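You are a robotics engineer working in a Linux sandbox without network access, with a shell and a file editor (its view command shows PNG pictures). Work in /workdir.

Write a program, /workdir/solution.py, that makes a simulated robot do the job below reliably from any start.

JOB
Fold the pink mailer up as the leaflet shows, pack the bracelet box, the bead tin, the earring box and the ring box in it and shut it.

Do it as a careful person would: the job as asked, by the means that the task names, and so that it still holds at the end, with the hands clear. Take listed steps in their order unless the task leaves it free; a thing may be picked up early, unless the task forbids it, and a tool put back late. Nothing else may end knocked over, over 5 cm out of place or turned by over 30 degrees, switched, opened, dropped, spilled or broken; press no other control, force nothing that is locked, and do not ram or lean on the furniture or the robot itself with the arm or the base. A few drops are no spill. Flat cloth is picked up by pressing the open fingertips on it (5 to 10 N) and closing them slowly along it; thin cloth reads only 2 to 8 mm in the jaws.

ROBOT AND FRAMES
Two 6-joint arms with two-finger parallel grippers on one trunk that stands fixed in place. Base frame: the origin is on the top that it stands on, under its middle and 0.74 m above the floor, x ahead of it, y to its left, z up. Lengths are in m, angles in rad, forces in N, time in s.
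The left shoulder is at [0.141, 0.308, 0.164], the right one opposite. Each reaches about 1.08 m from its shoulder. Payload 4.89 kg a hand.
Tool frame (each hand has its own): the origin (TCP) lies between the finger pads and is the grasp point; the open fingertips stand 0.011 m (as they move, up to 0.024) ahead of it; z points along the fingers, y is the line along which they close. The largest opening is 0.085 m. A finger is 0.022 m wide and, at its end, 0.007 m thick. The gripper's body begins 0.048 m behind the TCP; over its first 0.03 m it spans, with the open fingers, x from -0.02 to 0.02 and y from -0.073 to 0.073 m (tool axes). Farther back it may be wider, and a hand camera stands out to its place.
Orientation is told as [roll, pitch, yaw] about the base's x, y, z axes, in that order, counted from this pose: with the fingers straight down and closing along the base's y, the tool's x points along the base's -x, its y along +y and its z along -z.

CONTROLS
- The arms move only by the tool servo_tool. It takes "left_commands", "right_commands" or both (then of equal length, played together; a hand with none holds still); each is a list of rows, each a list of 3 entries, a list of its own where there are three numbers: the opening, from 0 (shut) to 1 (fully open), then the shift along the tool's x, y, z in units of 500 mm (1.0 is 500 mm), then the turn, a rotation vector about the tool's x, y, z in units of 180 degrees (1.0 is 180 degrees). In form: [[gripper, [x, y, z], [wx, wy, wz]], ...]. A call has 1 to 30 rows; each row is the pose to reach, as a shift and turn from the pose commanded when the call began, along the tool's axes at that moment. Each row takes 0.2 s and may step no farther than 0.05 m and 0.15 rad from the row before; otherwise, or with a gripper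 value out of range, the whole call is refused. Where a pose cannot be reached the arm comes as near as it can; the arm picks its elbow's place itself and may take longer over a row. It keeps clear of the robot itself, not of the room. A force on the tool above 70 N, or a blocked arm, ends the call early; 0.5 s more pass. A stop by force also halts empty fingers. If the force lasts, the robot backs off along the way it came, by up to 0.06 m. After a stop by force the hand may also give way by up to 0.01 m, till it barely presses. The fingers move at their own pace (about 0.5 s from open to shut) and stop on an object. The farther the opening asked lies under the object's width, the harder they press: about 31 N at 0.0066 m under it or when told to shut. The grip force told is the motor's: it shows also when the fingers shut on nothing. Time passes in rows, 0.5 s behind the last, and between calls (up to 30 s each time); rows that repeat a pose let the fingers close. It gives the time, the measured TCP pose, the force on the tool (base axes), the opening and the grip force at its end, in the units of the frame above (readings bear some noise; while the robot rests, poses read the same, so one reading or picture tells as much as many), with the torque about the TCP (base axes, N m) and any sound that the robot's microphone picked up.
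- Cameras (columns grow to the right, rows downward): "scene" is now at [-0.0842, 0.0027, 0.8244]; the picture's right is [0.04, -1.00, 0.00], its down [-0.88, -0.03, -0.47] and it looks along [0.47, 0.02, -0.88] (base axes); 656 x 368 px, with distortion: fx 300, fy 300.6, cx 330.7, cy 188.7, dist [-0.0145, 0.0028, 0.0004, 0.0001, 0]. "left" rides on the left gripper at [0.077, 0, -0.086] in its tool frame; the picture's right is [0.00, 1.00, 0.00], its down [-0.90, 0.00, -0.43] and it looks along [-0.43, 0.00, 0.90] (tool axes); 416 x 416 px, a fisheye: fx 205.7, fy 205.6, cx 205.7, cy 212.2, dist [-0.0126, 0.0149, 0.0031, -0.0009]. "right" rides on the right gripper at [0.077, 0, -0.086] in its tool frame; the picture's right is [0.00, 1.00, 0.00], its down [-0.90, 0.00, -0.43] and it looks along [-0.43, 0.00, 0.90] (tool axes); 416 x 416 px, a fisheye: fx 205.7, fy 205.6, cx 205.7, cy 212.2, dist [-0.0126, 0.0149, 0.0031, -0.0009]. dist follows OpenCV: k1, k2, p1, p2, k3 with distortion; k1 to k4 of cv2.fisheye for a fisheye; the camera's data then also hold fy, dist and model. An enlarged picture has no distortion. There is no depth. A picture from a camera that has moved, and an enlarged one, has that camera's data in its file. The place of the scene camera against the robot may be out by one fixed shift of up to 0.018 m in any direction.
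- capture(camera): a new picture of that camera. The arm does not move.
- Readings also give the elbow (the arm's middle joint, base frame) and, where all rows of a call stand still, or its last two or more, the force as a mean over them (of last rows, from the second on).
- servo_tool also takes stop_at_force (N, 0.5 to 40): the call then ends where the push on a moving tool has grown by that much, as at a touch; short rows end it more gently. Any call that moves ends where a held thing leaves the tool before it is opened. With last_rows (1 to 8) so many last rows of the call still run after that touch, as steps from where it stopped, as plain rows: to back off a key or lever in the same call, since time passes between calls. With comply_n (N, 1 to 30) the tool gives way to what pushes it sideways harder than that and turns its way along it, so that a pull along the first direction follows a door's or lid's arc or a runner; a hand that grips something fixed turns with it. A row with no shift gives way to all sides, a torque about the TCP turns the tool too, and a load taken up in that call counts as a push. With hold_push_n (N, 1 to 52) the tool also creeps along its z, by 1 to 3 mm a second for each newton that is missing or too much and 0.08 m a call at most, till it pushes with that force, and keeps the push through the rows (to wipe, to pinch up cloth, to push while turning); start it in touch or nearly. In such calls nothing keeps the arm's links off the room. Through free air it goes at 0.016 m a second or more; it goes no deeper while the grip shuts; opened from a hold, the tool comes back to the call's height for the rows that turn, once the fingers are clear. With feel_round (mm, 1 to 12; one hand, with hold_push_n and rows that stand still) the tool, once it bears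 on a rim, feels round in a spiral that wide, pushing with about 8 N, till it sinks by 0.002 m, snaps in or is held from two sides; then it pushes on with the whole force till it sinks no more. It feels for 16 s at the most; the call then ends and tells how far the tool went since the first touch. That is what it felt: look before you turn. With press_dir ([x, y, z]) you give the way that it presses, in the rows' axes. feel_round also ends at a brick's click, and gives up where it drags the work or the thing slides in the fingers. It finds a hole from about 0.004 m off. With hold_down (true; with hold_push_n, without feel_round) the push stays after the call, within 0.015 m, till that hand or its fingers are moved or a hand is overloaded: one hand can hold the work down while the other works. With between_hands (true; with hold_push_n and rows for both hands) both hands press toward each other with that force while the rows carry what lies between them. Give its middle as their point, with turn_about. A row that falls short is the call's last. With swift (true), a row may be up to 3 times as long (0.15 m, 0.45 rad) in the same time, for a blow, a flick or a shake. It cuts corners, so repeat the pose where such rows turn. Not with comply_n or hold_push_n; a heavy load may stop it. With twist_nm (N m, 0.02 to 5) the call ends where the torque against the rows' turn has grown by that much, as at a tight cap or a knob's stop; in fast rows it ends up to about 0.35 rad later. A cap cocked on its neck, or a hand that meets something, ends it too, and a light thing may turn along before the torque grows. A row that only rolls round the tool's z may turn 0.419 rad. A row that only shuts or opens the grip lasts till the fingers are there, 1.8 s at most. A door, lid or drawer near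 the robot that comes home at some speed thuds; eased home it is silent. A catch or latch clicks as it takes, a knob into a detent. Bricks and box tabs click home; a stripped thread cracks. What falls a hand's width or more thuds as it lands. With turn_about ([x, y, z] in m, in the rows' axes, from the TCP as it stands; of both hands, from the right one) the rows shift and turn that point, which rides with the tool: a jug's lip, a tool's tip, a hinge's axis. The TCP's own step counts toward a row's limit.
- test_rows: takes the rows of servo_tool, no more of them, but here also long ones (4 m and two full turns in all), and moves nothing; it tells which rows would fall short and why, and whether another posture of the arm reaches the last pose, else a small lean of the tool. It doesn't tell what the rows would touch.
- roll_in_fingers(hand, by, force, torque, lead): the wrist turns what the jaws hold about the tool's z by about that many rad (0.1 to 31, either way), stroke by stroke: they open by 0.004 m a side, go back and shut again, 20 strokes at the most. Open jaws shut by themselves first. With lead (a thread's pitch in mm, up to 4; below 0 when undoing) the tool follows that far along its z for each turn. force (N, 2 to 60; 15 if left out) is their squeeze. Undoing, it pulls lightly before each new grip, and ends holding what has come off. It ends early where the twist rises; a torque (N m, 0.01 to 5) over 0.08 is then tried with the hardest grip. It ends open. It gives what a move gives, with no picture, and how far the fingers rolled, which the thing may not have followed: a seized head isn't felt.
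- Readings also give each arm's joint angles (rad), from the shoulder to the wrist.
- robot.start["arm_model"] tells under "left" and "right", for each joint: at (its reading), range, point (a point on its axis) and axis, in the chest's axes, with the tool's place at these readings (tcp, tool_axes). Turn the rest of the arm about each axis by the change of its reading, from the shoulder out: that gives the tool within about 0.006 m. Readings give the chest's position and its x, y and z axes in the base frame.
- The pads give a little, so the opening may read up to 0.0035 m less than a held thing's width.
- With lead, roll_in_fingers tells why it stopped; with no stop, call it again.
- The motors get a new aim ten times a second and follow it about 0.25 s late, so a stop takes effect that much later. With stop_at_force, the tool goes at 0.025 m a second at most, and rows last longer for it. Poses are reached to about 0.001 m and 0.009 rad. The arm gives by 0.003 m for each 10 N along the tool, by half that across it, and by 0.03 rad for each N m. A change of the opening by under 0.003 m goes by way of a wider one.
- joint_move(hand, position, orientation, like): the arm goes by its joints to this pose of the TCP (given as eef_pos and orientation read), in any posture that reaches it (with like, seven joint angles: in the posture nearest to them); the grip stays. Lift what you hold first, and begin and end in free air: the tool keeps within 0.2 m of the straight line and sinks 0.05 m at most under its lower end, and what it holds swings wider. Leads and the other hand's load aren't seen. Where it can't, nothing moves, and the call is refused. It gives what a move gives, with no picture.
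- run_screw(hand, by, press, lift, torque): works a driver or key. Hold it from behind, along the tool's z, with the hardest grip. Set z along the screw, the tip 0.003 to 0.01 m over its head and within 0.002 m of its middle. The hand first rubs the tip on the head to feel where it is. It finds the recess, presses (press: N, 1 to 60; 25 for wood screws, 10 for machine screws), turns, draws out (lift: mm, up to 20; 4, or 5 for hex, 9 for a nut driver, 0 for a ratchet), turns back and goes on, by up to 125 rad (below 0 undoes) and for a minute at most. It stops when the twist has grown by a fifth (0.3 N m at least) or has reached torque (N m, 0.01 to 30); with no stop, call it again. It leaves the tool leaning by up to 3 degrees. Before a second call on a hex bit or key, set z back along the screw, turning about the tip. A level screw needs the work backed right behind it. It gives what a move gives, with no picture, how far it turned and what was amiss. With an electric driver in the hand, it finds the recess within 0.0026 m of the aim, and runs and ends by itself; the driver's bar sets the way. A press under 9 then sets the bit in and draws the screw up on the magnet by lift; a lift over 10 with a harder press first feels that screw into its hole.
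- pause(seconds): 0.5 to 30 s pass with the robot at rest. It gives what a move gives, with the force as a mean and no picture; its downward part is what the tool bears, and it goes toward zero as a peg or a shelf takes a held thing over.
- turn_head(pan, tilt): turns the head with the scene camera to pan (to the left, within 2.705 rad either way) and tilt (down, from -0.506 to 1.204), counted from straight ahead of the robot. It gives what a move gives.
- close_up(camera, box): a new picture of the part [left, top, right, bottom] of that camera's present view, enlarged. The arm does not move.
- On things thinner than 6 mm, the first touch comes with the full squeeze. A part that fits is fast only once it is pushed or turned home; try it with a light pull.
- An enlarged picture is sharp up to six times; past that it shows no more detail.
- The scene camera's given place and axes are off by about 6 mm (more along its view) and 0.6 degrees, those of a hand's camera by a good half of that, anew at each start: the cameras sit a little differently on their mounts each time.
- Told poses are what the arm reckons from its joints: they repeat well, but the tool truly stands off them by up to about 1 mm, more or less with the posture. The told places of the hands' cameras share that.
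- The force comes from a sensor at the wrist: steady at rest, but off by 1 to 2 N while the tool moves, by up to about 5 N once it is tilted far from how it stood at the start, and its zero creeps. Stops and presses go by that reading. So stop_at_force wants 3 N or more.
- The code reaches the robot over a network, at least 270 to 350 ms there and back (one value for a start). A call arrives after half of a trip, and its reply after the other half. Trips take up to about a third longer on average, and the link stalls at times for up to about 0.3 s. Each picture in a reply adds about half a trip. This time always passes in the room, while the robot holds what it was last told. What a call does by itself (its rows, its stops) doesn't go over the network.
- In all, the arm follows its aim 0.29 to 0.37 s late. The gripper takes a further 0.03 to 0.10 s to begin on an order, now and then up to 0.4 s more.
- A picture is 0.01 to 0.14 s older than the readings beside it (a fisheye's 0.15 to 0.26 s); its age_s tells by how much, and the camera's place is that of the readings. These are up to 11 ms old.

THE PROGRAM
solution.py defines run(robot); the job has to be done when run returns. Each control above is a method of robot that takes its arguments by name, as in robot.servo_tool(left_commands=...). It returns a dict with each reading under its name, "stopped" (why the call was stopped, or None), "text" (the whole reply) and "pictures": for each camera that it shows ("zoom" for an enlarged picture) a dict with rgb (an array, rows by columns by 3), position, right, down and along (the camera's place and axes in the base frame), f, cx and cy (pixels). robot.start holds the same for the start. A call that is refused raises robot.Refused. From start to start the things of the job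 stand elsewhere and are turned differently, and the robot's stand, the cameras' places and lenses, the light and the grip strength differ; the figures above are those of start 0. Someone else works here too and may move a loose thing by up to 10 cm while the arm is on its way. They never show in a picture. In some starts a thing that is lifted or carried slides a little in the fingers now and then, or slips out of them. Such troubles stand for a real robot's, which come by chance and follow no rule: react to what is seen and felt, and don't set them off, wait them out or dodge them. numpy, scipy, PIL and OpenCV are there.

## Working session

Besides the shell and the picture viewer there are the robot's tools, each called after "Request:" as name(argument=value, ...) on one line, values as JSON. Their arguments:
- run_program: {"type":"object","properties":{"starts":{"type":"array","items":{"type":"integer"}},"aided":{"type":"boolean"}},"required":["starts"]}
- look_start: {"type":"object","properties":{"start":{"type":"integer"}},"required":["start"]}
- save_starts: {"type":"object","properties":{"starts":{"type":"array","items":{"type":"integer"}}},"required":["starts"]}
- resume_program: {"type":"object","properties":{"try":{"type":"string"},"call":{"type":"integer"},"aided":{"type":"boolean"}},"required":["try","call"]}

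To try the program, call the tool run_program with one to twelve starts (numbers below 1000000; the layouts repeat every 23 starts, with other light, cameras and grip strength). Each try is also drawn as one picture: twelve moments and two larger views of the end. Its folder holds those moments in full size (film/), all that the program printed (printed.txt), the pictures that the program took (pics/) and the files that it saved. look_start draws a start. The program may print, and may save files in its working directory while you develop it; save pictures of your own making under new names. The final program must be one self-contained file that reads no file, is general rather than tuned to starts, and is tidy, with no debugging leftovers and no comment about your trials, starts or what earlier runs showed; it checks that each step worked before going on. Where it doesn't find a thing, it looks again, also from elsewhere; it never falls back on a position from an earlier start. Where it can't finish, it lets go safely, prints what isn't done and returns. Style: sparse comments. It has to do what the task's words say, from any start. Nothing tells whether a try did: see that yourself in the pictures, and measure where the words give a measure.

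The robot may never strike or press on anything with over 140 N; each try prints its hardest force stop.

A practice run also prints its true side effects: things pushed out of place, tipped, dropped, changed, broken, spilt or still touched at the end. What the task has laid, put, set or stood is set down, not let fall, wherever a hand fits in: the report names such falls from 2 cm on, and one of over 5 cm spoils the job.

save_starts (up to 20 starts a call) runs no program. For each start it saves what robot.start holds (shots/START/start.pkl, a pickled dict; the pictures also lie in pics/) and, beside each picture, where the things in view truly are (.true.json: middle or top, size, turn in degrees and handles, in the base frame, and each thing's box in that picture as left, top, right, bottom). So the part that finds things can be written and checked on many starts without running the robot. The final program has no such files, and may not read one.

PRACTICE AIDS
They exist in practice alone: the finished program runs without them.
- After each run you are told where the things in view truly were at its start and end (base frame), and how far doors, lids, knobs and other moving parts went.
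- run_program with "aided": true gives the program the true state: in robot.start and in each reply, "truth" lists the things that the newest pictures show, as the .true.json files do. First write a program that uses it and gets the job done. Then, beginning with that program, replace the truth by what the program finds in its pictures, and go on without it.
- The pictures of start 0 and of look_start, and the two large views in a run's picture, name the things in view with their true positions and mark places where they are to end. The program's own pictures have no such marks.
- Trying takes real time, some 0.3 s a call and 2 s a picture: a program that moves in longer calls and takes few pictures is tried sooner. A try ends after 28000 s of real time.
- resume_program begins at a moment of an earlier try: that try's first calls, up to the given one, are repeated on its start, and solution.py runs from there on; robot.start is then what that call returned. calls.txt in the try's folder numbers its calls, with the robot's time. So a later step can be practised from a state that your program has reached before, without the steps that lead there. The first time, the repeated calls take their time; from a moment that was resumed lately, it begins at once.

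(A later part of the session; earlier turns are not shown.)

```bash
cd /workdir; cat src/d_steps.py
```

```text
# What the hands do, in the mailer's frame. A flap's strokes are written with x pointing outward.

class Stroke:
    """Poses that are played in rows of the given length. The kind tells what is done besides.
    During: the part of the task's shapes that the card goes through meanwhile."""

    def __init__(self, step, poses, kind=None, during=(0, None)):
        self.step, self.poses, self.kind, self.during = step, poses, kind, during


class Way:
    """The strokes of one hand."""

    def __init__(self, *strokes):
        self.strokes = strokes
        self.poses = [p for stroke in strokes for p in stroke.poses]

    def mapped(self, change):
        return Way(*[Stroke(s.step, [change(p) for p in s.poses], s.kind, s.during) for s in self.strokes])

    def placed(self, place):
        return self.mapped(lambda p: p.placed(place))

    def mirrored(self, sx=1, sy=1):
        return self.mapped(lambda p: p.mirrored(sx, sy))


def face(x, z, lean, camera, opening=51, roll=0, yaw=0):
    """Fingers with their narrow sides toward the card, placed by the lower edge of those sides."""
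    R = ry(lean) @ rz(yaw) @ rx(roll)
    return Pose(np.array([x, 0, z]) + 11 * R[:, 0], R @ tool(camera), opening)


def against(point, normal, R, opening=0):
    """Fingers that touch a plane at this point, with the edge or corner that gets there first."""
    side = np.clip(8 * np.asarray(normal) @ R[:, :2], -1, 1)
    return Pose(point + R[:, :2] @ (side * (11, 7 + opening / 2)), R, opening)


def behind(crease, radius, angle, lean, camera, opening=51, aside=0, sway=0):
    """Fingers on the outside of a flap that stands at this angle."""
    return against((crease + radius * cos(angle), aside, radius * sin(angle)), (sin(angle), 0, -cos(angle)),
                   rx(-sway) @ tool(camera, lean, 0), opening)


def touching(x, y, z, R, opening=0):
    """Fingers with their lowest corner at the height z."""
    return Pose((x, y, z + np.abs(R[2, :2]) @ (11, 7 + opening / 2)), R, opening)


def catch(crease, length, camera, slack, raised):
    """One finger lifts the flap's edge by friction, the other gets under it, and both follow it up.
    A flap that is raised already is met from outside."""
    x = crease + length

    def walk(dx, roll, yaw):
        return face(x + dx + 30 * sin(abs(yaw)), 30 * sin(roll), 0, camera, 51, roll, yaw)

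    rise = []
    for height, lean in ((10, 3), (16, 9), (24, 15), (34, 21), (46, 25), (0.5 * length + 12, 25), (0.7 * length + 4, 25)):
        angle = np.degrees(np.arcsin(min(height, 0.7 * length + 4) / length))
        radius = length - 1.2 - slack * (angle / 45) ** 1.3
        rise.append(face(crease + radius * cos(angle) + 1.57 - 6 * sin(lean), radius * sin(angle) - 6 * cos(lean),
                         lean, camera, yaw=-3))
    lift = 2 * [walk(-1.2, 0, 3)] + [walk(-1.3, 3, 3)] + 2 * [walk(-1.5, 6, 3)] + [walk(-1.4, 6, 0)] + 2 * [walk(-1.5, 6, -3)]
    if raised:
        first = [Stroke(30, [rise[2].shifted(20).back(60), rise[2].shifted(20)], None, (0, 1)), Stroke(10, rise[2:5], None, (0, 2))]
    else:
        first = [Stroke(40, [walk(-14, 0, 3).at(60), walk(-14, 0, 3).at(5)], None, (0, 1)), Stroke(10, lift + rise[:5], 'edge', (0, 2))]
    return first + [Stroke(14, rise[5:], None, (1, 4))]


FRONT_OVER, BACK_OVER, HANDLE_OVER = 148, 149, 105


def front_way(x, lean, camera, raised, over):
    swing = [behind(56, 48, min(a, over), lean, camera) for a in (62, 90, 118, 134, over)]
    return Way(*catch(56, 61.7, camera, 0, raised), Stroke(10, swing, 'set'),
               Stroke(25, [face(50, 56, 25, camera), face(72, 100, 25, camera)])).placed((x, 0, -90))


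def back_way(x, camera, lean, raised):
    """Lifts the lid by its edge, slides down behind it and presses the wall over. The other hand bends the lid back."""
    def at(*poses):
        return [behind(56, r, a, lean, camera, aside=np.clip(x, -25, 25) - x) for r, a in poses]

    swing = [behind(56, r, a, 25, camera) for r, a in ((214, 58), (212, 72), (212, 86), (205, 93))]
    return Way(*catch(56, 228.6, camera, 6, raised), Stroke(20, swing[:2], None, (3, 6)), Stroke(25, swing[2:], None, (5, 7)),
               Stroke(20, at((150, 99), (48, 104)), None, (6, 7)), Stroke(10, at((48, 120)), None, (6, 8)),
               Stroke(4, at((48, 126), (46, BACK_OVER)), 'set', (7, 9)),
               Stroke(20, at((50, 100), (85, 38), (140, 26)), None, (9, 10))).placed((np.clip(x, -25, 25), 0, 90))


def ear_way(camera, first, last, entry, end):
    """For the right back ear. The hand leans one way at first, to pass the wing, and another at last."""
    a, b = (Pose((0, 0, 0), tool(camera, *lean)) for lean in (first, last))

    def tip(x, y, u=0):
        return a.toward(b, u).shifted(x, y, 15)

    return Way(Stroke(30, [tip(*entry[0]).back(60)] + [tip(*point) for point in entry]),
               Stroke(12, [tip(119, 55), tip(104, 25, 0.4), tip(78, 17, 0.8), tip(54, end, 1)], 'set'),
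               Stroke(20, [tip(70, 26, 1).back(25), tip(70, 26, 1).back(90)]))


def outer_way(camera, raised):
    return Way(*catch(85.8, 129.9, camera, 14, raised), Stroke(14, [behind(85.8, 108, a, 25, camera) for a in (60, 76, 92)]),
               Stroke(25, [behind(85.8, r, a, 25, camera) for r, a in ((110, 72), (150, 66))]))


def jaw(x, z, opening, lean, camera):
    """Jaws across the side wall, placed by the inner finger's tip."""
    return Pose(np.array([x, 0, z]) + opening / 2 * ry(lean) @ X, tool(camera, lean, 0), opening)


def inner_way(camera, sagging):
    """The jaws close from an inward lean, so that the inner pad lifts the tabs along the floor to their slots.
    They then push down and ease their grip till they slide, which drags the tabs home.
    A sagging front wall is pushed upright first, or its ear would be in the way."""
    upright = [Pose((50, y, z), tool(camera), 50) for y, z in ((-95, 120), (-95, 45), (-67, 45), (-67, 45), (-80, 60), (-80, 120))]
    shut = Pose((83.3, 0, 24), tool(camera))
    closing = [jaw(*a, camera) for a in ((52, 32, 44, -12), (56.5, 22, 38, -12), (66, 22, 26, -8.5), (73.5, 22, 16, -4), (78.5, 22, 9, -1))]
    return Way(*[Stroke(20, upright + [jaw(238, 115, 50, 25, camera)])] if sagging else (),
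               Stroke(25, [jaw(x, z, 50, 25, camera) for x, z in ((238, 105), (212, 62), (165, 58))]),
               Stroke(15, [jaw(x, z, 50, 25, camera) for x, z in ((120, 80), (95, 92))]),
               Stroke(10, [jaw(72, 92, 50, 25, camera), jaw(50, 72, 42, 25, camera)]),
               Stroke(8, [jaw(52, 50, 36, 15, camera)]), Stroke(4, closing + 3 * [shut]),
               Stroke(3, [shut.at(9)] + 4 * [shut.at(9).opened(3.2)]),
               Stroke(20, 2 * [shut.opened(40).at(20)], 'locked'), Stroke(30, [shut.opened(40).at(100)]))


HINGE = np.array([0, 56, 62.9])
LID, HELD_LID = 109.6, -10


def on_lid(lid, along, tuck=0, beyond=0):
    """A point on the middle line of the lid or its tuck. The lid is upright at 0 and shut at 90."""
    return HINGE + along * rx(lid) @ Z + beyond * rx(lid + tuck) @ Z


def wing_way(camera, lean):
    """One finger sweeps the wing round to the front, then the jaws squeeze it against the lid."""
    def at(x, front, rear):
        tip = HINGE + (x, -(front + rear) / 2, 70)
        return Pose(tip, tool(camera, lean, 0), front - rear).turned(rx(HELD_LID), HINGE)

    return Way(Stroke(30, [at(122, -30, -40).back(70), at(122, -30, -40), at(122, -18, -30)]),
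               Stroke(10, [at(118, 10, -20), at(106, 30, -20), at(88, 38, -20), at(70, 38, -20), at(60, 32, -16)]),
               Stroke(8, [at(60, 15, -8)] + 3 * [at(60, 4, -3)]),
               Stroke(25, [at(64, 30, -14), at(100, 45, -14).back(20), at(100, 45, -14).back(80)]))


def tuck_way(lid, camera, x, aside):
    """Takes the tuck loosely between the jaws and bends it forward while the lid goes back."""
    def at(lid, tuck, opening, beyond=13):
        return Pose(on_lid(lid, LID, tuck, beyond) + x * X, rx(lid + tuck) @ tool(camera, aside, 0), opening)

    return Way(Stroke(25, [at(lid, 0, 60, 85), at(lid, 0, 60)]), Stroke(12, [at(lid, 0, 5)]),
               Stroke(10, [at(lid + u * (-55 - lid), 95 * u, 5) for u in np.linspace(0, 1, 6)[1:]]),
               Stroke(20, [at(-45, 70, 30), at(-40, 62, 40, 90)]))


def lid_way(lid, camera):
    """The front finger swings the lid forward and runs on over the tuck. The jaws then steer the corner home."""
    def push(lid, lean, off=0):
        return against(on_lid(lid, 95) + (0.85 + off) * rx(lid) @ Y, rx(lid) @ Y, rx(lean) @ tool(camera), 40)

    def astride(lid, tuck, lean, grip=38, opening=None):
        front, normal, across = on_lid(lid, LID, tuck, grip) + 0.85 * rx(lid + tuck) @ Y, rx(lid) @ Y, rx(lean) @ Y
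        opening = opening or ((HINGE - front) @ normal + 0.85) / (across @ normal)
        return Pose(front + opening / 2 * across, rx(lean) @ tool(camera), opening)

    def heel(lid, along, lean, opening):
        return Pose(on_lid(lid, along) + 0.85 * rx(lid) @ Y - opening / 2 * rx(lean) @ Y, rx(lean) @ tool(camera), opening)

    swing = [push(a, np.interp(a, (-20, 0, 20, 44), (-25, -20, -12, 0))) for a in (lid + 10, 0, 20) if lid < a < 44] + [push(44, 0)]
    first = push(lid, np.interp(lid, (-20, 44), (-30, 0)), 35)
    return Way(Stroke(30, [first.back(70), first]), Stroke(12, swing),
               Stroke(8, [astride(42, 50, 0, 0, 40), astride(40, 62, 0, 38, 45)]),
               Stroke(5, [astride(40, 85, 3, 38, 56), astride(41, 116, 8, 38, 43), astride(54, 116, 18, 38, 43),
                          astride(68, 112, 24, 35, 43)]),
               Stroke(6, [heel(73, 80, 12, 43), heel(82, 80, 0, 43), heel(92, 80, 0, 43)], 'set'),
               Stroke(25, [heel(90, 80, 0, 43).shifted(z=75)]))


class Thing:
    """Something to pack: its width between the jaws, length and height, and its spot in the box.
    at: its x, y, yaw and the height of its foot, while it is known to lie outside."""

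    def __init__(self, name, size, spot, tilt, symmetry):
        self.name, self.size, self.spot, self.tilt, self.symmetry = name, size, np.array(spot), tilt, symmetry
        self.grip, self.round = size[2] - (10 if tilt else 14), symmetry < 90
        circle = [(cos(a), sin(a)) for a in range(0, 360, 18)]
        self.outline = np.array(circle if self.round else rectangle(-1, 1, -1, 1)) * size[:2] / 2
        self.at, self.packed = None, False

    def points(self):
        return to_base(level(filled(self.outline, 10), self.at[3] + self.size[2] - 3), self.at)

    def picks(self, pitch):
        x, y, yaw, z = self.at
        return [Pose((x, y, z + self.grip), rz(yaw + turn) @ rx(pitch) @ tool(-90), self.size[0] + 18)
                for turn in range(0, 360, self.symmetry)]

    def put(self, pitch):
        """The lower things go in tilted, which keeps the finger's heel over the side wall."""
        tip = self.spot + self.size[0] / 2 * sin(abs(self.tilt)) * Z + self.grip * ry(self.tilt) @ Z
        return Pose(tip, ry(self.tilt) @ rx(pitch) @ tool(-90), self.size[0] - 7)


def goods():
    return [Thing('bracelet box', (47, 77, 20), (-38, 0, 1.7), 10, 180), Thing('bead tin', (56, 56, 22), (33, 0, 1.7), -10, 30),
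            Thing('earring box', (52, 52, 22), (-33, 0, 21.7), 0, 90), Thing('ring box', (42, 42, 21), (33, 0, 23.7), 0, 90)]


def shove_way(camera, lean, by):
    """Pushes the flat mailer to its left, at the back ear, which is in line with its weight."""
    def tip(x, z):
        return touching(x, 67, z, tool(camera, lean, 90))

    return Way(Stroke(40, [tip(115, 5).back(70), tip(115, 5)]),
               Stroke(8, [tip(148, 0), tip(142 - by, 0)], 'table'), Stroke(30, [tip(146 - by, 1), tip(146 - by, 5).back(70)]))


class Press:
    """The other hand holds the base down."""
    push = 22

    def __init__(self, x, y, camera, lean, toward, side=1):
        self.pose = touching(x, y, 0, tool(camera, lean, toward)).mirrored(side)
        self.poses = [self.pose, self.pose.back(95)]


class Brace:
    """The other hand stands on a back ear and draws the back wall upright by it."""

    def __init__(self, camera, lean, toward, side):
        self.R, self.side = tool(camera, lean, toward), side
        self.poses = [self.at(92, -4), self.at(72, 0).back(55)]

    def at(self, wall, above):
        y, z = 56 + 58.6 * cos(wall) - 20 * sin(wall), 0.9 + 58.6 * sin(wall) + 20 * cos(wall)
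        return touching(83.5, y, z + above, self.R).mirrored(self.side)


class Rest:
    """The other hand stands with both fingertips on a side wall."""
    push = 16

    def __init__(self, lean, side):
        R = tool(0, lean, 0)
        self.pose = Pose((86.7, -8, 63.7) + 7.5 * ry(lean) @ X, R, 50).mirrored(side)
        self.poses = [self.pose, self.pose.back(60)]


class Clamp:
    """The other hand has the lid and its tuck between the fingers, near a corner."""

    def __init__(self, lid, camera, side):
        self.upright = Pose(HINGE + (52, 0, 99), tool(camera, 20, 0)).mirrored(side)
        self.open = self.at(lid).opened(64).back(6)
        self.poses = [self.at(HELD_LID), self.open.back(75)]

    def at(self, lid):
        return self.upright.turned(rx(lid), HINGE)


class Pinch:
    """A hand has the front wall upright between its fingers."""

    def __init__(self, x, camera, lean):
        self.pose = Pose((x, -56, 29), tool(camera, lean, 0))
        self.poses = [self.pose, self.pose.opened(34).back(70)]


GRIPS = [Pinch(x, camera, lean) for camera in (0, 180) for x, lean in ((0, 0), (30, 7), (-30, -7), (45, 22), (-45, -22))]


class Task:
    """A piece of work: the ways to do it, the other hand's holds, the shapes that the card takes and is left in.
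    It is done when the first crease of the shape after has that share of its angle."""

    def __init__(self, name, ways, holds, shapes, after, share=0.65):
        self.name, self.ways, self.holds, self.shapes, self.after = name, ways, holds, shapes, after
        self.crease = next(iter(after))
        self.least = share * after[self.crease]

    def done(self, shape):
        return shape.get(self.crease, 0) >= self.least


class Packing:
    def __init__(self, thing):
        self.name, self.thing, self.after = thing.name, thing, {}

    def done(self, shape):
        return self.thing.packed


def locked(shape, side):
    return ('tabs', side) in shape


def front_task(shape, over=FRONT_OVER):
    """A crease springs back to about 0.64 of the angle that it was held at. This one can be made good till the back wall stands."""
    holds = [Press(x, 34, *a) for x in (0, 45, -45)
             for a in ((90, 22, 90), (90, 6, 90), (30, 25, 60), (150, 25, 120), (-90, 26, 90), (90, 25, 30), (90, 25, 150))]
    ways = [front_way(x, lean, camera, shape.get('front', 0) > 30, over).mirrored(s)
            for x, lean in ((0, 25), (50, 25), (-50, 25), (50, 15), (-50, 15)) for camera in (0, 180) for s in (1, -1)]
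    shapes = [{'front': min(a, over)} for a in (12, 28, 45, 68, 90, 115, 140)]
    return Task('front wall', ways, holds, shapes, {'front': 0.64 * (over - 10)}, 0.93 if shape.get('back', 0) < 14 else 0.65)


def back_task(shape):
    holds = [Press(x, y, -90, lean, toward) for x in (0, 35, -35)
             for y, lean, toward in ((-11, 20, -90), (-8, 24, -60), (-8, 24, -120), (-14, 17, -45), (-14, 17, -135))]
    ways = [back_way(x, camera, lean, shape.get('back', 0) > 14).mirrored(s)
            for x in (0, 25, -25, 45, -45) for camera, lean in ((0, 34), (180, 44)) for s in (1, -1)]
    shapes = [{'back': a} for a in (12, 28, 45, 62, 82, 104)] + [{'back': a, 'lid': 100 - a} for a in (126, 150)]
    return Task('back wall', ways, holds, shapes + [{'back': 88, 'lid': -32}], {'back': 80, 'lid': -32})


def side_tasks(shape, s):
    side = 'right ' if s > 0 else 'left '
    aside = [Pinch(-45 * s, camera, -22 * s) for camera in (0, 180)] + [Pinch(-30 * s, camera, 0) for camera in (0, 180)]
    aside += [Press(-25, -3, 180, 15, 180, s), Press(-15, 0, -135, 20, -150, s)]
    backs = [ear_way(*a, [(160, 88), (126, 86)], 28).mirrored(s) for a in ((-45, (38, 0), (25, -50)), (-90, (48, 0), (18, -40)))]
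    outward = np.linspace(min(shape.get(('front ear', s), 0) - 45, -75), -40, 3)
    entry = [(83.5 + r * cos(a), 56 - r * sin(a)) for r, a in zip((56, 50, 45), outward)]
    fronts = [ear_way(camera, (lean, 0), (lean, 0), entry, 23).mirrored(s, -1) for lean in (18, 32) for camera in (90, -90)]
    outers = [outer_way(camera, shape.get(('outer', s), 0) > 18).mirrored(s) for camera in (0, 180)]
    steady = aside[:4] + [Rest(22, -s)] if locked(shape, -s) else [Brace(0, 12, -45, -s), Brace(-40, 18, -45, -s)]
    inner = inner_way(-90, not locked(shape, -s) and 0 < shape.get('front', 0) < 85).mirrored(s)
    rolled = {(part, s): 90 for part in ('tabs', 'inner', 'top', 'outer', 'front ear', 'back ear')}
    return [Task(side + 'back ear', backs, aside, [{('back ear', s): -20}], {('back ear', s): 87}, 0.55),
            Task(side + 'front ear', fronts, aside, [{('front ear', s): -20}], {('front ear', s): 87}, 0.55),
            Task(side + 'outer wall', outers, aside, [{('outer', s): a} for a in (15, 40, 65, 90)], {('outer', s): 46}, 0.6),
            Task(side + 'inner wall', [inner], steady, [{('outer', s): 90}], {**rolled, 'front': 90, 'back': 90})]


def lid_angle(shape):
    """How far the lid leans forward, seen from where its hinge is in the finished box."""
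    end = outlines({**shape, 'back': max(shape.get('back', 0), 86)})['lid'][2] - HINGE
    return atan2(-end[1], end[2])


def closing_tasks(lid, things):
    pinches = [Pinch(45 * s, camera, 22 * s) for s in (1, -1) for camera in (0, 180)]
    rests = [Rest(22, s) for s in (1, -1)]
    wings = [Task(side + ' wing', [wing_way(camera, 40).mirrored(s) for camera in (0, 180)], [Clamp(lid, camera, -s) for camera in (0, 180)],
                  [{'back': 90, 'lid': HELD_LID, ('wing', s): a} for a in (0, 90)], {('wing', s): 90, 'lid': -23})
             for side, s in (('right', 1), ('left', -1))]
    tucks = [tuck_way(lid, camera, x, 0.6 * x) for x in (0, 25, -25) for camera in (0, 180)]
    tuck = Task('tuck', tucks, rests + pinches, [{'lid': -50, 'tuck': 90}], {'tuck': 45, 'lid': -30}, 0.55)
    shut = Task('lid', [lid_way(lid, camera) for camera in (0, 180)], rests, [{'lid': 0}, {'lid': 45}], {'lid': 90, 'tuck': 90}, 0.92)
    return wings + [tuck] + [Packing(thing) for thing in things] + [shut]


def open_steps(shape, things):
    """What is still to do, in the leaflet's order. The order within a step is free."""
    right, left, closing = side_tasks(shape, 1), side_tasks(shape, -1), closing_tasks(lid_angle(shape), things)
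    steps = [[front_task(shape)], [back_task(shape)], right[:2] + left[:2], [left[2], right[2]], [left[3], right[3]], closing[:2]]
    steps = [[task for task in step if not task.done(shape)] for step in steps + [[task] for task in closing[2:]]]
    return [step for step in steps if step]
```

```bash
cd /workdir; cat src/e_plan.py src/g_eyes.py
```

```text
# Where the mailer has to lie for a piece of work, and how it gets there.

FIXED_BALLS = np.vstack([POST_BALLS[:18], *PEDESTAL.values(), grid((25, 60, 95), (408, -408), (12, 44))])
FIXED_RADII = np.concatenate([POST_RADII[:3] + 9, POST_RADII[3:18] + 3, PEDESTAL_RADII, PEDESTAL_RADII, 12 * [80]])
PARKS = {hand: [Pose((radius, 0, 360), tool(160)).placed((*ARM_BASE[:2], turn)).mirrored(1, s) for turn, radius in (
    (0, 330), (0, 480), (25, 500), (-35, 330), (-25, 480), (-70, 280), (-110, 280), (-138, 300), (-138, 400),
    (60, 330), (135, 330), (160, 360))]
    for hand, s in zip(HANDS, (-1, 1))}
ASIDE, REGRIP, LIFTED = 5, 400, 115


def spread(points, places):
    return (rz(places[:, 2])[:, None] @ points[..., None])[..., 0] + (places * (1, 1, 0))[:, None]


def rim(shapes):
    points = np.vstack([dense(outline, 30) for shape in shapes for outline in outlines(shape).values()])
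    outward = np.argsort(-np.hypot(points[:, 0], points[:, 1]))
    return points[outward[np.unique(np.round(points[outward] / 22 + (0, 0, 0.35)), axis=0, return_index=True)[1]]]


def thinned(poses):
    kept = poses[:1]
    for pose in poses[1:-1]:
        if max(np.linalg.norm(pose.tip - kept[-1].tip), np.abs(pose.R - kept[-1].R).max() * 350) > 30:
            kept.append(pose)
    return kept + poses[1:][-1:]


def past_shoulders(points):
    """For each row of points, the room that they leave to the shoulders as these turn."""
    out = np.hypot(points[..., 0] - ARM_BASE[0], np.abs(points[..., 1]) + ARM_BASE[1])
    return np.hypot(np.maximum(out - 158, 0), points[..., 2] - ARM_BASE[2]).min(-1) - 72


class Planner:
    def __init__(self, clutter, table, things):
        """clutter: points on what stands on the table. table: its sides, as rows of (nx, ny, offset) with n inward."""
        self.clutter, self.table, self.things = clutter, table, things
        self.handicap = collections.Counter()
        self.update()

    def update(self):
        self.points = np.vstack([self.clutter] + [thing.points() for thing in self.things if thing.at is not None])
        self.cloud = Cloud(self.points)

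    def inside_table(self, points):
        return (points[..., :2] @ self.table[:, :2].T - self.table[:, 2]).min((-1, -2))

    def card_room(self, shapes, places, sliding=False, play=0):
        points = rim(shapes)
        points = points[sliding | (points[:, 2] > 8) | (np.abs(points[:, :2]).max(1) < 60)]
        berth = 8 + sin(play) * np.hypot(points[:, 0], points[:, 1])
        room = self.inside_table(spread(np.array(rectangle(-70, 70, -56, 56)) @ np.eye(3)[:2], places))
        raised = points[:, 2] > 8
        for part in np.array_split(np.arange(len(places)), len(places) // 400 + 1):
            part = part[room[part] > -20]
            P = spread(points, places[part])
            room[part] = np.minimum(room[part], self.cloud.room(P, berth))
            if raised.any():
                room[part] = np.minimum(room[part], 3 * gaps(P[:, raised], np.zeros(raised.sum()), FIXED_BALLS, FIXED_RADII))
        return room

    def arm_room(self, hand, poses, places, card):
        """For each place, the arm's least room at these poses, its joint angles and its balls."""
        R = rz(places[:, 2])[:, None] @ np.array([p.R for p in poses])
        q = inverse(hand, spread(np.array([p.tcp for p in poses]), places).reshape(-1, 3), R.reshape(-1, 3, 3))
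        B = balls(hand, q, np.tile([p.opening for p in poses], len(places)))
        room = np.fmin(own_room(hand, q, B), self.cloud.room(B[:, OUTBOARD:], RADII[OUTBOARD:]) - 3)
        q, B = q.reshape(len(places), -1, 6), B.reshape(len(places), len(poses), -1, 3)
        room = room.reshape(len(places), -1).min(1)
        ok = room > -20
        local = (B[ok, :, :LINKS] - (places[ok] * (1, 1, 0))[:, None, None]) @ rz(places[ok, 2])[:, None]
        room[ok] = np.minimum(room[ok], card.room(local, RADII[:LINKS]).min(1) - 6)
        return room, q, B

    def rate_packing(self, thing, shape, places):
        """For each place, the best room for fetching and putting, and the (hand, pick, pitch) that gives it."""
        card = Cloud(rim([shape]))
        others = Cloud(np.vstack([t.points() for t in self.things if t is not thing and t.at is not None]
                                   + [self.clutter[self.clutter[:, 2] > thing.at[3] + thing.grip - 2]]))
        limit = np.minimum(self.card_room([shape], places), 25)
        best, choice = np.full(len(places), -20.), [None] * len(places)
        for hand, pitch in ((hand, pitch) for pitch in (8, 0, 20, 32) for hand in HANDS):
            put = thing.put(pitch)
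            room = np.minimum(limit, self.arm_room(hand, [put, put.at(LIFTED)], places, card)[0]) - self.handicap[thing.name, hand, pitch]
            for pick in thing.picks(pitch):
                q = joints(hand, [pick, pick.at(LIFTED)])
                B = balls(hand, q, pick.opening)
                fetch = min(own_room(hand, q, B).min(), others.room(B[0, OUTBOARD:], RADII[OUTBOARD:]) + 12)
                i = np.flatnonzero(np.minimum(room, fetch) > best + 2)
                local = (B - (places[i] * (1, 1, 0))[:, None, None]) @ rz(places[i, 2])[:, None]
                both = np.minimum(np.minimum(room[i], fetch), card.room(local).min(1) - 8)
                for k in np.flatnonzero(both > best[i] + 2):
                    best[i[k]], choice[i[k]] = both[k], (hand, pick, pitch)
        return best, choice

    def rate(self, task, shape, places, hands=HANDS):
        """For each place, the best room for the task and the (hand, way, hold) that gives it."""
        if isinstance(task, Packing):
            return self.rate_packing(task.thing, shape, places)
        shapes = [shape] + [{**shape, **s} for s in task.shapes]
        card = functools.cache(lambda *during: Cloud(rim(shapes[slice(*during)])))
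        limit = np.minimum(self.card_room(shapes, places), 25)
        best, choice = np.full(len(places), -20.), [None] * len(places)
        for hand in hands:
            todo = np.flatnonzero(limit > best)
            if not len(todo):
                break
            holding = [self.arm_room(OTHER[hand], hold.poses, places[todo], card(0, None)) for hold in task.holds]
            cap = np.minimum(limit[todo], np.max([h[0] for h in holding], 0))
            for w, way in enumerate(task.ways):
                room, B = cap.copy(), []
                if way.strokes[1].kind == 'edge':
                    room = np.minimum(room, self.inside_table(spread(way.poses[0].tip[None], places[todo])) + 30)
                i = np.flatnonzero(room > best[todo] + 2)
                roll = np.zeros((len(i), 0))
                ends = [Stroke(0, [way.poses[k]], None, way.strokes[k].during) for k in (0, -1)]
                for stroke in ends + sorted(way.strokes, key=lambda s: len(s.poses)):
                    if len(i):
                        found = self.arm_room(hand, thinned(stroke.poses), places[todo[i]], card(*stroke.during))
                        room[i] = np.minimum(room[i], found[0])
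                        roll = np.column_stack([roll, found[1][..., 5]])
                        keep = (room[i] > best[todo[i]] + 2) & (np.ptp(roll, axis=1) < 200)
                        i, roll, B = i[keep], roll[keep], [b[keep] for b in B + [found[2]]]
                for h, (hold, (held, _, H)) in enumerate(zip(task.holds, holding)) if len(i) else ():
                    both = np.minimum(room[i], held[i])
                    for n, part in enumerate(B):
                        k = np.flatnonzero(both > best[todo[i]] + 2)
                        both[k] = np.minimum(both[k], room_between(part[k], H[i[k], :2 if n < 2 else 1]).min(1))
                    both -= self.handicap[task.name, hand, 'way', w] + self.handicap[task.name, hand, 'hold', h]
                    for k in np.flatnonzero(both > best[todo[i]] + 2):
                        best[todo[i[k]]], choice[todo[i[k]]] = both[k], (hand, way, hold)
        return best, choice

    def tried(self, task, choice):
        """A second try at the task is to be made in another way, if one has about as much room."""
        if isinstance(task, Packing):
            self.handicap[task.name, choice[0], choice[2]] += 8
        else:
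            self.handicap[task.name, choice[0], 'way', task.ways.index(choice[1])] += 5
            self.handicap[task.name, choice[0], 'hold', task.holds.index(choice[2])] += 5

    def carries(self, shape, place):
        """Places that the mailer can be slid to: the places, their costs, and a function that gives the legs of the way."""
        size = np.array([29, 29, 45])
        index = grid(*map(np.arange, size))
        places = place + (index - size // 2) * (20, 20, 10)
        home = len(places) // 2
        room = np.full(len(places), -999.)
        near = (np.hypot(*(places - place)[:, :2].T) < 285) & (np.hypot(places[:, 0], places[:, 1]) > 100) & (places[:, 0] > -20)
        room[near] = self.card_room([shape], places[near], True, 1.7)
        room[home] = max(room[home], -20)
        free = np.flatnonzero(room >= np.minimum(3, room[home] - 4 + 3 * np.abs(index - size // 2).max(1)))
        places, room, start, n = places[free], room[free], np.searchsorted(free, home), len(free)
        a, b = cKDTree(index[free]).query_pairs(1.01, np.inf, output_type='ndarray').T
        length = np.linalg.norm((places[a] - places[b]) * (1, 1, 2), axis=1)
        holders, card, edges = [(hand, grip) for hand in HANDS for grip in GRIPS], Cloud(rim([shape])), []
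        for k, (hand, grip) in enumerate(holders, 1):
            pose = grip.pose.opened(34)
            arm, q, _ = self.arm_room(hand, [pose], places, card)
            tight = np.minimum(arm, np.maximum(room, 0) + 3)
            ok = (np.minimum(arm[a], arm[b]) >= 1) & (np.abs(q[a, 0, 5] - q[b, 0, 5]) < 90)
            weight = length * (1 + 2 * np.clip(1 - np.minimum(tight[a], tight[b]) / 20, 0, 1))
            edges.append((weight[ok], a[ok] + k * n, b[ok] + k * n))
            ends = np.flatnonzero(arm >= 1)
            ends = ends[self.arm_room(hand, [pose.back(70)], places[ends], card)[0] >= 1]
            edges.append((np.full(len(ends), REGRIP / 2), ends, ends + k * n))
        weight, a, b = map(np.concatenate, zip(*edges))
        cost, before = sparse.csgraph.dijkstra(sparse.coo_matrix((weight, (a, b)), 2 * [n * (len(holders) + 1)]), False, start, True)

        def legs(i):
            nodes = [i]
            while nodes[0] != start:
                nodes.insert(0, before[nodes[0]])
            return [(*holders[k - 1], places[np.array(list(run)) % n]) for k, run in itertools.groupby(nodes, lambda j: j // n) if k]

        cost[start] = np.inf
        return places, cost[:n], legs

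    def new_place(self, steps, shape, place):
        """The legs of a carry to a near place that suits the first task and as many of the next ones as it can.
        None if no place is better than the present one."""
        first = steps[0][0]
        places, cost, legs = self.carries(shape, place)
        order = np.argsort(cost)[:np.isfinite(cost).sum()]
        good, room = order[:0], np.full(len(places), 25.)
        for part in np.array_split(order, len(order) // 400 + 1):
            room[part] = self.rate(first, shape, places[part])[0]
            good = np.append(good, part[room[part] > -18])
            if (room[good] > 8).sum() > 150 or (room[good] > 6).any() and cost[part[-1]] > cost[order[0]] + 600:
                break
        if not len(good):
            return None
        good = good[room[good] > min(room[good].max() - 6, -4)]
        count, left, later = np.zeros(len(places)), good, dict(shape)
        for step in steps:
            suits = np.array([self.rate(task, later, places[left])[0] > 5 for task in step])
            count[left] += suits.sum(0)
            left = left[suits.all(0)]
            if not len(left):
                break
            for task in step:
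                later.update(task.after)
        shoulders = np.clip(past_shoulders(spread(rim([shape, {**shape, **first.after}]), places[good])), -15, 0)
        best = good[np.argmax(25 * np.minimum(room[good], 14) + 90 * count[good] - 0.5 * cost[good] + 10 * shoulders)]
        *way, (hand, grip, path) = legs(best)
        if room[best] < 12:
            near = places[best] + grid(*3 * [(0, -1, 1, -2, 2)]) * (6, 6, 2.5)
            holding = self.arm_room(hand, [grip.pose.opened(34)], near, Cloud(rim([shape])))[0]
            sliding = np.minimum(holding, self.card_room([shape], near, True))
            rooms = np.where(sliding >= min(1, sliding[0]), np.minimum(self.rate(first, shape, near)[0], 14), -99)
            path[-1], room[best] = near[np.argmax(rooms)], rooms.max()
        return way + [(hand, grip, path)] if room[best] > self.rate(first, shape, place[None])[0][0] + 2 or room[best] > 2 else None

    def shove(self, task, shape, place):
        """The most room that a sideways push of the flat mailer gives the task, and the (hand, way, goal) of it if one is needed."""
        steps = np.arange(-81, 82, 3)
        places = np.array([(*to_base((-by, 0, 0), place)[:2], place[2]) for by in steps])
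        lying, home = self.card_room([{}], places, True), len(steps) // 2
        room = np.minimum(self.rate(task, shape, places)[0], np.where(lying > min(0, lying[home] - 3), 25, -20))
        card = Cloud(rim([{}]))
        for i in np.argsort(0.02 * np.abs(steps) - np.minimum(room, 12)):
            if room[i] < room[home] + 4:
                break
            ways = [shove_way(camera, lean, abs(steps[i])).mirrored(np.sign(steps[i])) for camera in (90, -90) for lean in (20, 35)]
            rooms = {(hand, way): self.arm_room(hand, way.poses, place[None], card)[0][0] for hand in HANDS for way in ways}
            if max(rooms.values()) > -5:
                return room[i], (*max(rooms, key=rooms.get), places[i])
        return room[home], None


# Getting about among the things on the table, and looking at them.

CAMERA, SIGHT = np.array([77, 0, -86]), np.array([-0.17, 0, 0.985])


class Rover(Arms):
    def __init__(self, robot):
        super().__init__(robot)
        self.shape, self.place, self.planner, self.things = {}, None, None, goods()

    def obstacles(self):
        """What stands on the table, and the mailer with some play in its lid."""
        if self.planner is None:
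            return Cloud(level(grid(np.arange(330, 760, 20), np.arange(-820, 820, 20)), 280))
        back = self.shape.get('back', 0)
        card = [surface({**self.shape, 'back': back + play}) for play in ((-8, 0, 8) if back else (0,))]
        return Cloud(np.vstack([self.planner.points, to_base(np.vstack(card), self.place)]), 9)

    def park(self, hand, needed, places=()):
        """Goes to a pose that is clear of the other arm's needed balls and of the mailer at these places."""
        card = Cloud(spread(rim([self.shape]), np.array([self.place, *places])).reshape(-1, 3))

        def room(pose):
            B = balls(hand, joints(hand, [pose]), pose.opening)
            return min(card.room(B)[0], room_between(needed, B).min(), 30)

        if room(self.aim[hand]) > 12:
            return True
        goals = [goal.opened(self.aim[hand].opening) for goal in PARKS[hand]]
        rooms, obstacles = np.array([room(goal) for goal in goals]), self.obstacles()
        way = np.abs(joints(hand, goals) - joints(hand, [self.aim[hand]]))[:, :3].sum(1)
        return any(self.travel(hand, goals[i], obstacles) for i in np.argsort(0.1 * way - rooms) if rooms[i] >= np.clip(rooms.max(), 2, 8))

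    def park_both(self, at=0):
        for hand in 2 * HANDS:
            home = PARKS[hand][at]
            if np.linalg.norm(self.aim[hand].tip - home.tip) > 5:
                self.travel(hand, home.opened(self.aim[hand].opening), self.obstacles())

    def reach(self, hand, goal, work=(), places=()):
        """Goes to the goal. The other arm makes way for that and for the poses of the work."""
        poses = [goal, *work]
        needed = balls(hand, joints(hand, poses), np.array([p.opening for p in poses]))
        if self.park(OTHER[hand], needed, places) and self.travel(hand, goal, self.obstacles()):
            return
        self.park_both()
        if not (self.park(OTHER[hand], needed, places) and self.travel(hand, goal, self.obstacles())):
            raise Failed('no free way for the %s arm' % hand)


class Eyes(Rover):
    def __init__(self, robot):
        super().__init__(robot)
        self.cameras = {hand: Camera(hand, 3 * [4] + 3 * [0.5]) for hand in HANDS}
        self.cameras['scene'] = Camera('scene', 3 * [14] + 3 * [0.8])
        self.scene, self.views, self.table, self.tray, self.leaflet = None, [], None, None, None

    def view(self, camera, around=None):
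        """A new picture. Around points, it is an enlarged one of the scene camera."""
        if around is None:
            picture = self.call('capture', camera=camera)['pictures'][camera]
        else:
            pixels = self.scene.project(around)
            low = np.clip(pixels.min(0) - 14, 0, self.scene.size - 60)
            high = np.clip(pixels.max(0) + 14, low + 60, self.scene.size)
            picture = self.call('close_up', camera=camera, box=[int(v) for v in (*low, *high)])['pictures']['zoom']
        for hand in HANDS:
            self.settle(hand)
        clutter = np.zeros((0, 3)) if self.planner is None else self.planner.points
        return View(self.cameras[camera], picture, *self.screens(), clutter)

    def screens(self):
        """Balls and their radii round what may hide the mailer: the robot, and the things that it holds or has packed."""
        things = [to_base(thing.spot + (0, y, 12), self.place) for thing in self.things if thing.packed for y in (-15, 15)]
        things += [self.aim[self.load[0]].tip] if self.load else []
        groups = [(POST_BALLS[:29], POST_RADII[:29]), (np.reshape(things, (-1, 3)), len(things) * [38])]
        for hand in HANDS:
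            B = self.balls(hand)[0]
            linkage = [B[FINGERS - 4:FINGERS].mean(0), *(B[FINGERS - 2:FINGERS] + B[FINGERS + 2::3]) / 2]
            groups += [(B, RADII), (linkage, (30, 20, 20)), (PEDESTAL[hand], PEDESTAL_RADII)]
        return [np.concatenate(part) for part in zip(*groups)]

    def card(self, *shapes):
        return to_base(rim(shapes or [self.shape]), self.place)

    def sees(self, hand):
        """Whether the mailer is near enough in front of this hand's camera."""
        pose = self.aim[hand]
        to_card = (self.card() - pose.tcp) @ pose.R - CAMERA
        away = np.linalg.norm(to_card, axis=1)
        return np.mean((to_card @ SIGHT > 0.7 * away) & (away < 480)) > 0.15

    def look_from(self, hand, target, distance):
        """Moves the hand's camera to a view of the target that is unlike its present one."""
        opening, now = self.aim[hand].opening, self.aim[hand]
        leans = [(0, 0)] + [(lean, toward) for lean in (18, 36) for toward in range(0, 360, 60)]
        axes = [tool(camera, *lean) for camera in range(0, 360, 30) for lean in leans]
        poses = [Pose(target - R @ (distance * SIGHT + CAMERA - tip_ahead(opening) * Z), R, opening) for R in axes]
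        q = joints(hand, poses)
        B = balls(hand, q, opening)
        room = np.minimum(own_room(hand, q, B), self.obstacles().room(B[:, OUTBOARD:], RADII[OUTBOARD:]) - 45)
        cost = np.abs((q - joints(hand, [now])) * (1, 1, 1, 0.5, 0.5, 0.3)).sum(1) + [400 * (1 + R[2, 2]) for R in axes]
        if np.linalg.norm(now.tip - target) < distance:
            cost += [500 * (R[:, 0] @ now.R[:, 0] > 0.1) for R in axes]
        for i in np.argsort(np.where(room > 10, cost, np.inf))[:min(3, np.sum(room > 10))]:
            if self.park(OTHER[hand], B[i:i + 1]) and self.travel(hand, poses[i], self.obstacles()):
                return [self.view(hand)]
        return []

    def map_table(self):
        """Finds in the scene picture what stands on the table."""
        self.table = find_table(self.scene)
        mailer = mailer_model([*self.place, *[self.shape.get(name, 0) for name in CREASES]])
        self.tray = find_tray(self.scene, self.table, self.tray)
        self.leaflet = find_leaflet(self.scene, self.table, mailer, self.leaflet)
        if self.tray is None or self.leaflet is None:
            raise Failed('cannot find the tray and the leaflet')
        clutter = [to_base(TRAY_POINTS, self.tray), to_base(BOARD, self.leaflet), find_heaps(self.scene, self.table)]
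        self.planner = Planner(np.vstack(clutter), self.table, self.things)

    def survey(self, shapes):
        """Clears the scene camera's view and searches the whole table."""
        self.park_both(ASIDE)
        self.scene = self.view('scene')
        yaws = np.arange(0, 360, 8) if self.place is None else self.place[2] + np.arange(-64, 65, 8)
        places = places_in(FLOOR[0, 0], FLOOR[-1, -1], 15, yaws)
        places = places[inside(places, find_table(self.scene)) > 20]
        fit = max((search_mailer(self.scene, shape, places) for shape in shapes), key=lambda fit: fit.merit)
        if fit.met.sum() < 300:
            raise Failed('cannot find the mailer')
        self.place, self.shape = fit.place, fit.shape
        self.map_table()
        self.views = [self.view('scene', self.card(*shapes))]

    def calibrate(self):
        """Finds how the cameras sit on their mounts, from several views of the flat blank."""
        middle = to_base((0, 45, 0), self.place)
        for hand in HANDS:
            self.views += self.look_from(hand, middle, 310) + self.look_from(hand, middle, 310)
        cameras, blank = list(self.cameras.values()), rigid(mailer_model(np.zeros(3 + len(CREASES))))
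        fit = Fit(self.views, 'mailer', blank, [*self.place, 0.5] + 18 * [0], [30, 30, 5, 0] + [d for c in cameras for d in c.doubt], 25,
                  lambda x, view: x[4:].reshape(3, 6)[cameras.index(view.camera)])
        if not fit.agrees:
            raise Failed('the views of the blank disagree')
        for camera, mount in zip(cameras, fit.x[4:].reshape(3, 6)):
            camera.mount = mount
        self.place = fit.x[:3]
        self.map_table()

    def locate(self, task=None):
        """Finds the mailer's place and folds anew, and with that whether the task has worked. Looks on till that is clear."""
        worked = {name: a for name, a in (task.after if task else {}).items() if name in CREASES and not locked(self.shape, side_of(name))}
        shapes = [{**self.shape, **{name: u * a + (1 - u) * self.shape.get(name, 0) for name, a in worked.items()}}
                  for u in ((1, 0.5, 0) if worked else (1,))]
        self.views = [self.view('scene', self.card(*shapes))] + [self.view(hand) for hand in HANDS if self.sees(hand)]
        for next_look in ('scene', *HANDS, None):
            fits = [fit_mailer(self.views, self.place, shape, 14, worked) for shape in shapes]
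            fit = max(fits, key=lambda other: other.merit + 10 * (other is fits[0]))
            if fit.agrees:
                self.place, self.shape = fit.place, fit.shape
                rivals = [other for other in fits if task and task.done(other.shape) != task.done(fit.shape) and other.merit > fit.merit - 25]
                if next_look is None or fit.doubt[:3] @ (1, 1, 2) < 3.5 and not rivals:
                    return
            if next_look in HANDS:
                self.views += self.look_from(next_look, to_base((0, 30, 50), self.place), 290)
            elif fit.agrees:
                self.park_both(ASIDE)
                self.views.append(self.view('scene', self.card(*shapes)))
            elif next_look:
                self.survey(shapes)
        raise Failed('cannot make out the mailer')

    def confirm(self, hands):
        """Looks again from where the hands are. False if the mailer is not as it was."""
        self.views = self.views[-4:] + [self.view(hand) for hand in hands if self.sees(hand)]
        fit = fit_mailer(self.views, self.place, self.shape, 5)
        if fit.agrees:
            self.place, self.shape = fit.place, fit.shape
        return fit.agrees

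    def in_box(self, at):
        return self.shape.get('front', 0) > 45 and np.all(np.abs(to_local([*at[:2], 0], self.place)[:2]) < (80, 56))

    def ground(self, at):
        """The height of what a thing lies on there."""
        if self.in_box(at):
            x = to_local([*at[:2], 0], self.place)[0]
            return max([CARD] + [t.spot[2] + t.size[2] for t in self.things if t.packed and abs(t.spot[0] - x) < 45])
        return 6 * np.all(np.abs(to_local([*at[:2], 0], self.tray)[:2]) < (65, 160))

    def spot(self, thing, view, near):
        """Searches the view for the thing, round the points near."""
        places = grid(*map(np.arange, near.min(0)[:2] - 130, near.max(0)[:2] + 130, (5, 5)))
        thing.at = find_thing(view, thing, places[cKDTree(near[:, :2]).query(places)[0] < 130], self.ground)
        self.planner.update()
        return thing.at is not None

    def find_things(self):
        """Looks for what is missing: on the tray, then as far as the mailer, and then with the hands' cameras."""
        tray = to_base(TRAY_POINTS * 1.15, self.tray)
        between = np.vstack([line((*self.tray[:2], 0), (*self.place[:2], 0), 20), tray, self.card()])

        def views():
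            self.park_both(ASIDE)
            yield self.view('scene', tray), tray
            yield self.view('scene', between), between
            targets = [to_base((0, y, 0), self.tray) for y in (0, 110, -110)] + [between[10], to_base((0, 0, 40), self.place)]
            for hand, target in itertools.product(sorted(HANDS, reverse=self.tray[1] < 0), targets):
                yield from ((view, between) for view in self.look_from(hand, target, 280))

        missing = [thing for thing in self.things if thing.at is None and not thing.packed]
        for view, near in views() if missing else ():
            missing = [thing for thing in missing if not self.spot(thing, view, near)]
            if not missing:
                return
        if missing:
            raise Failed('cannot find the ' + missing[0].name)
```

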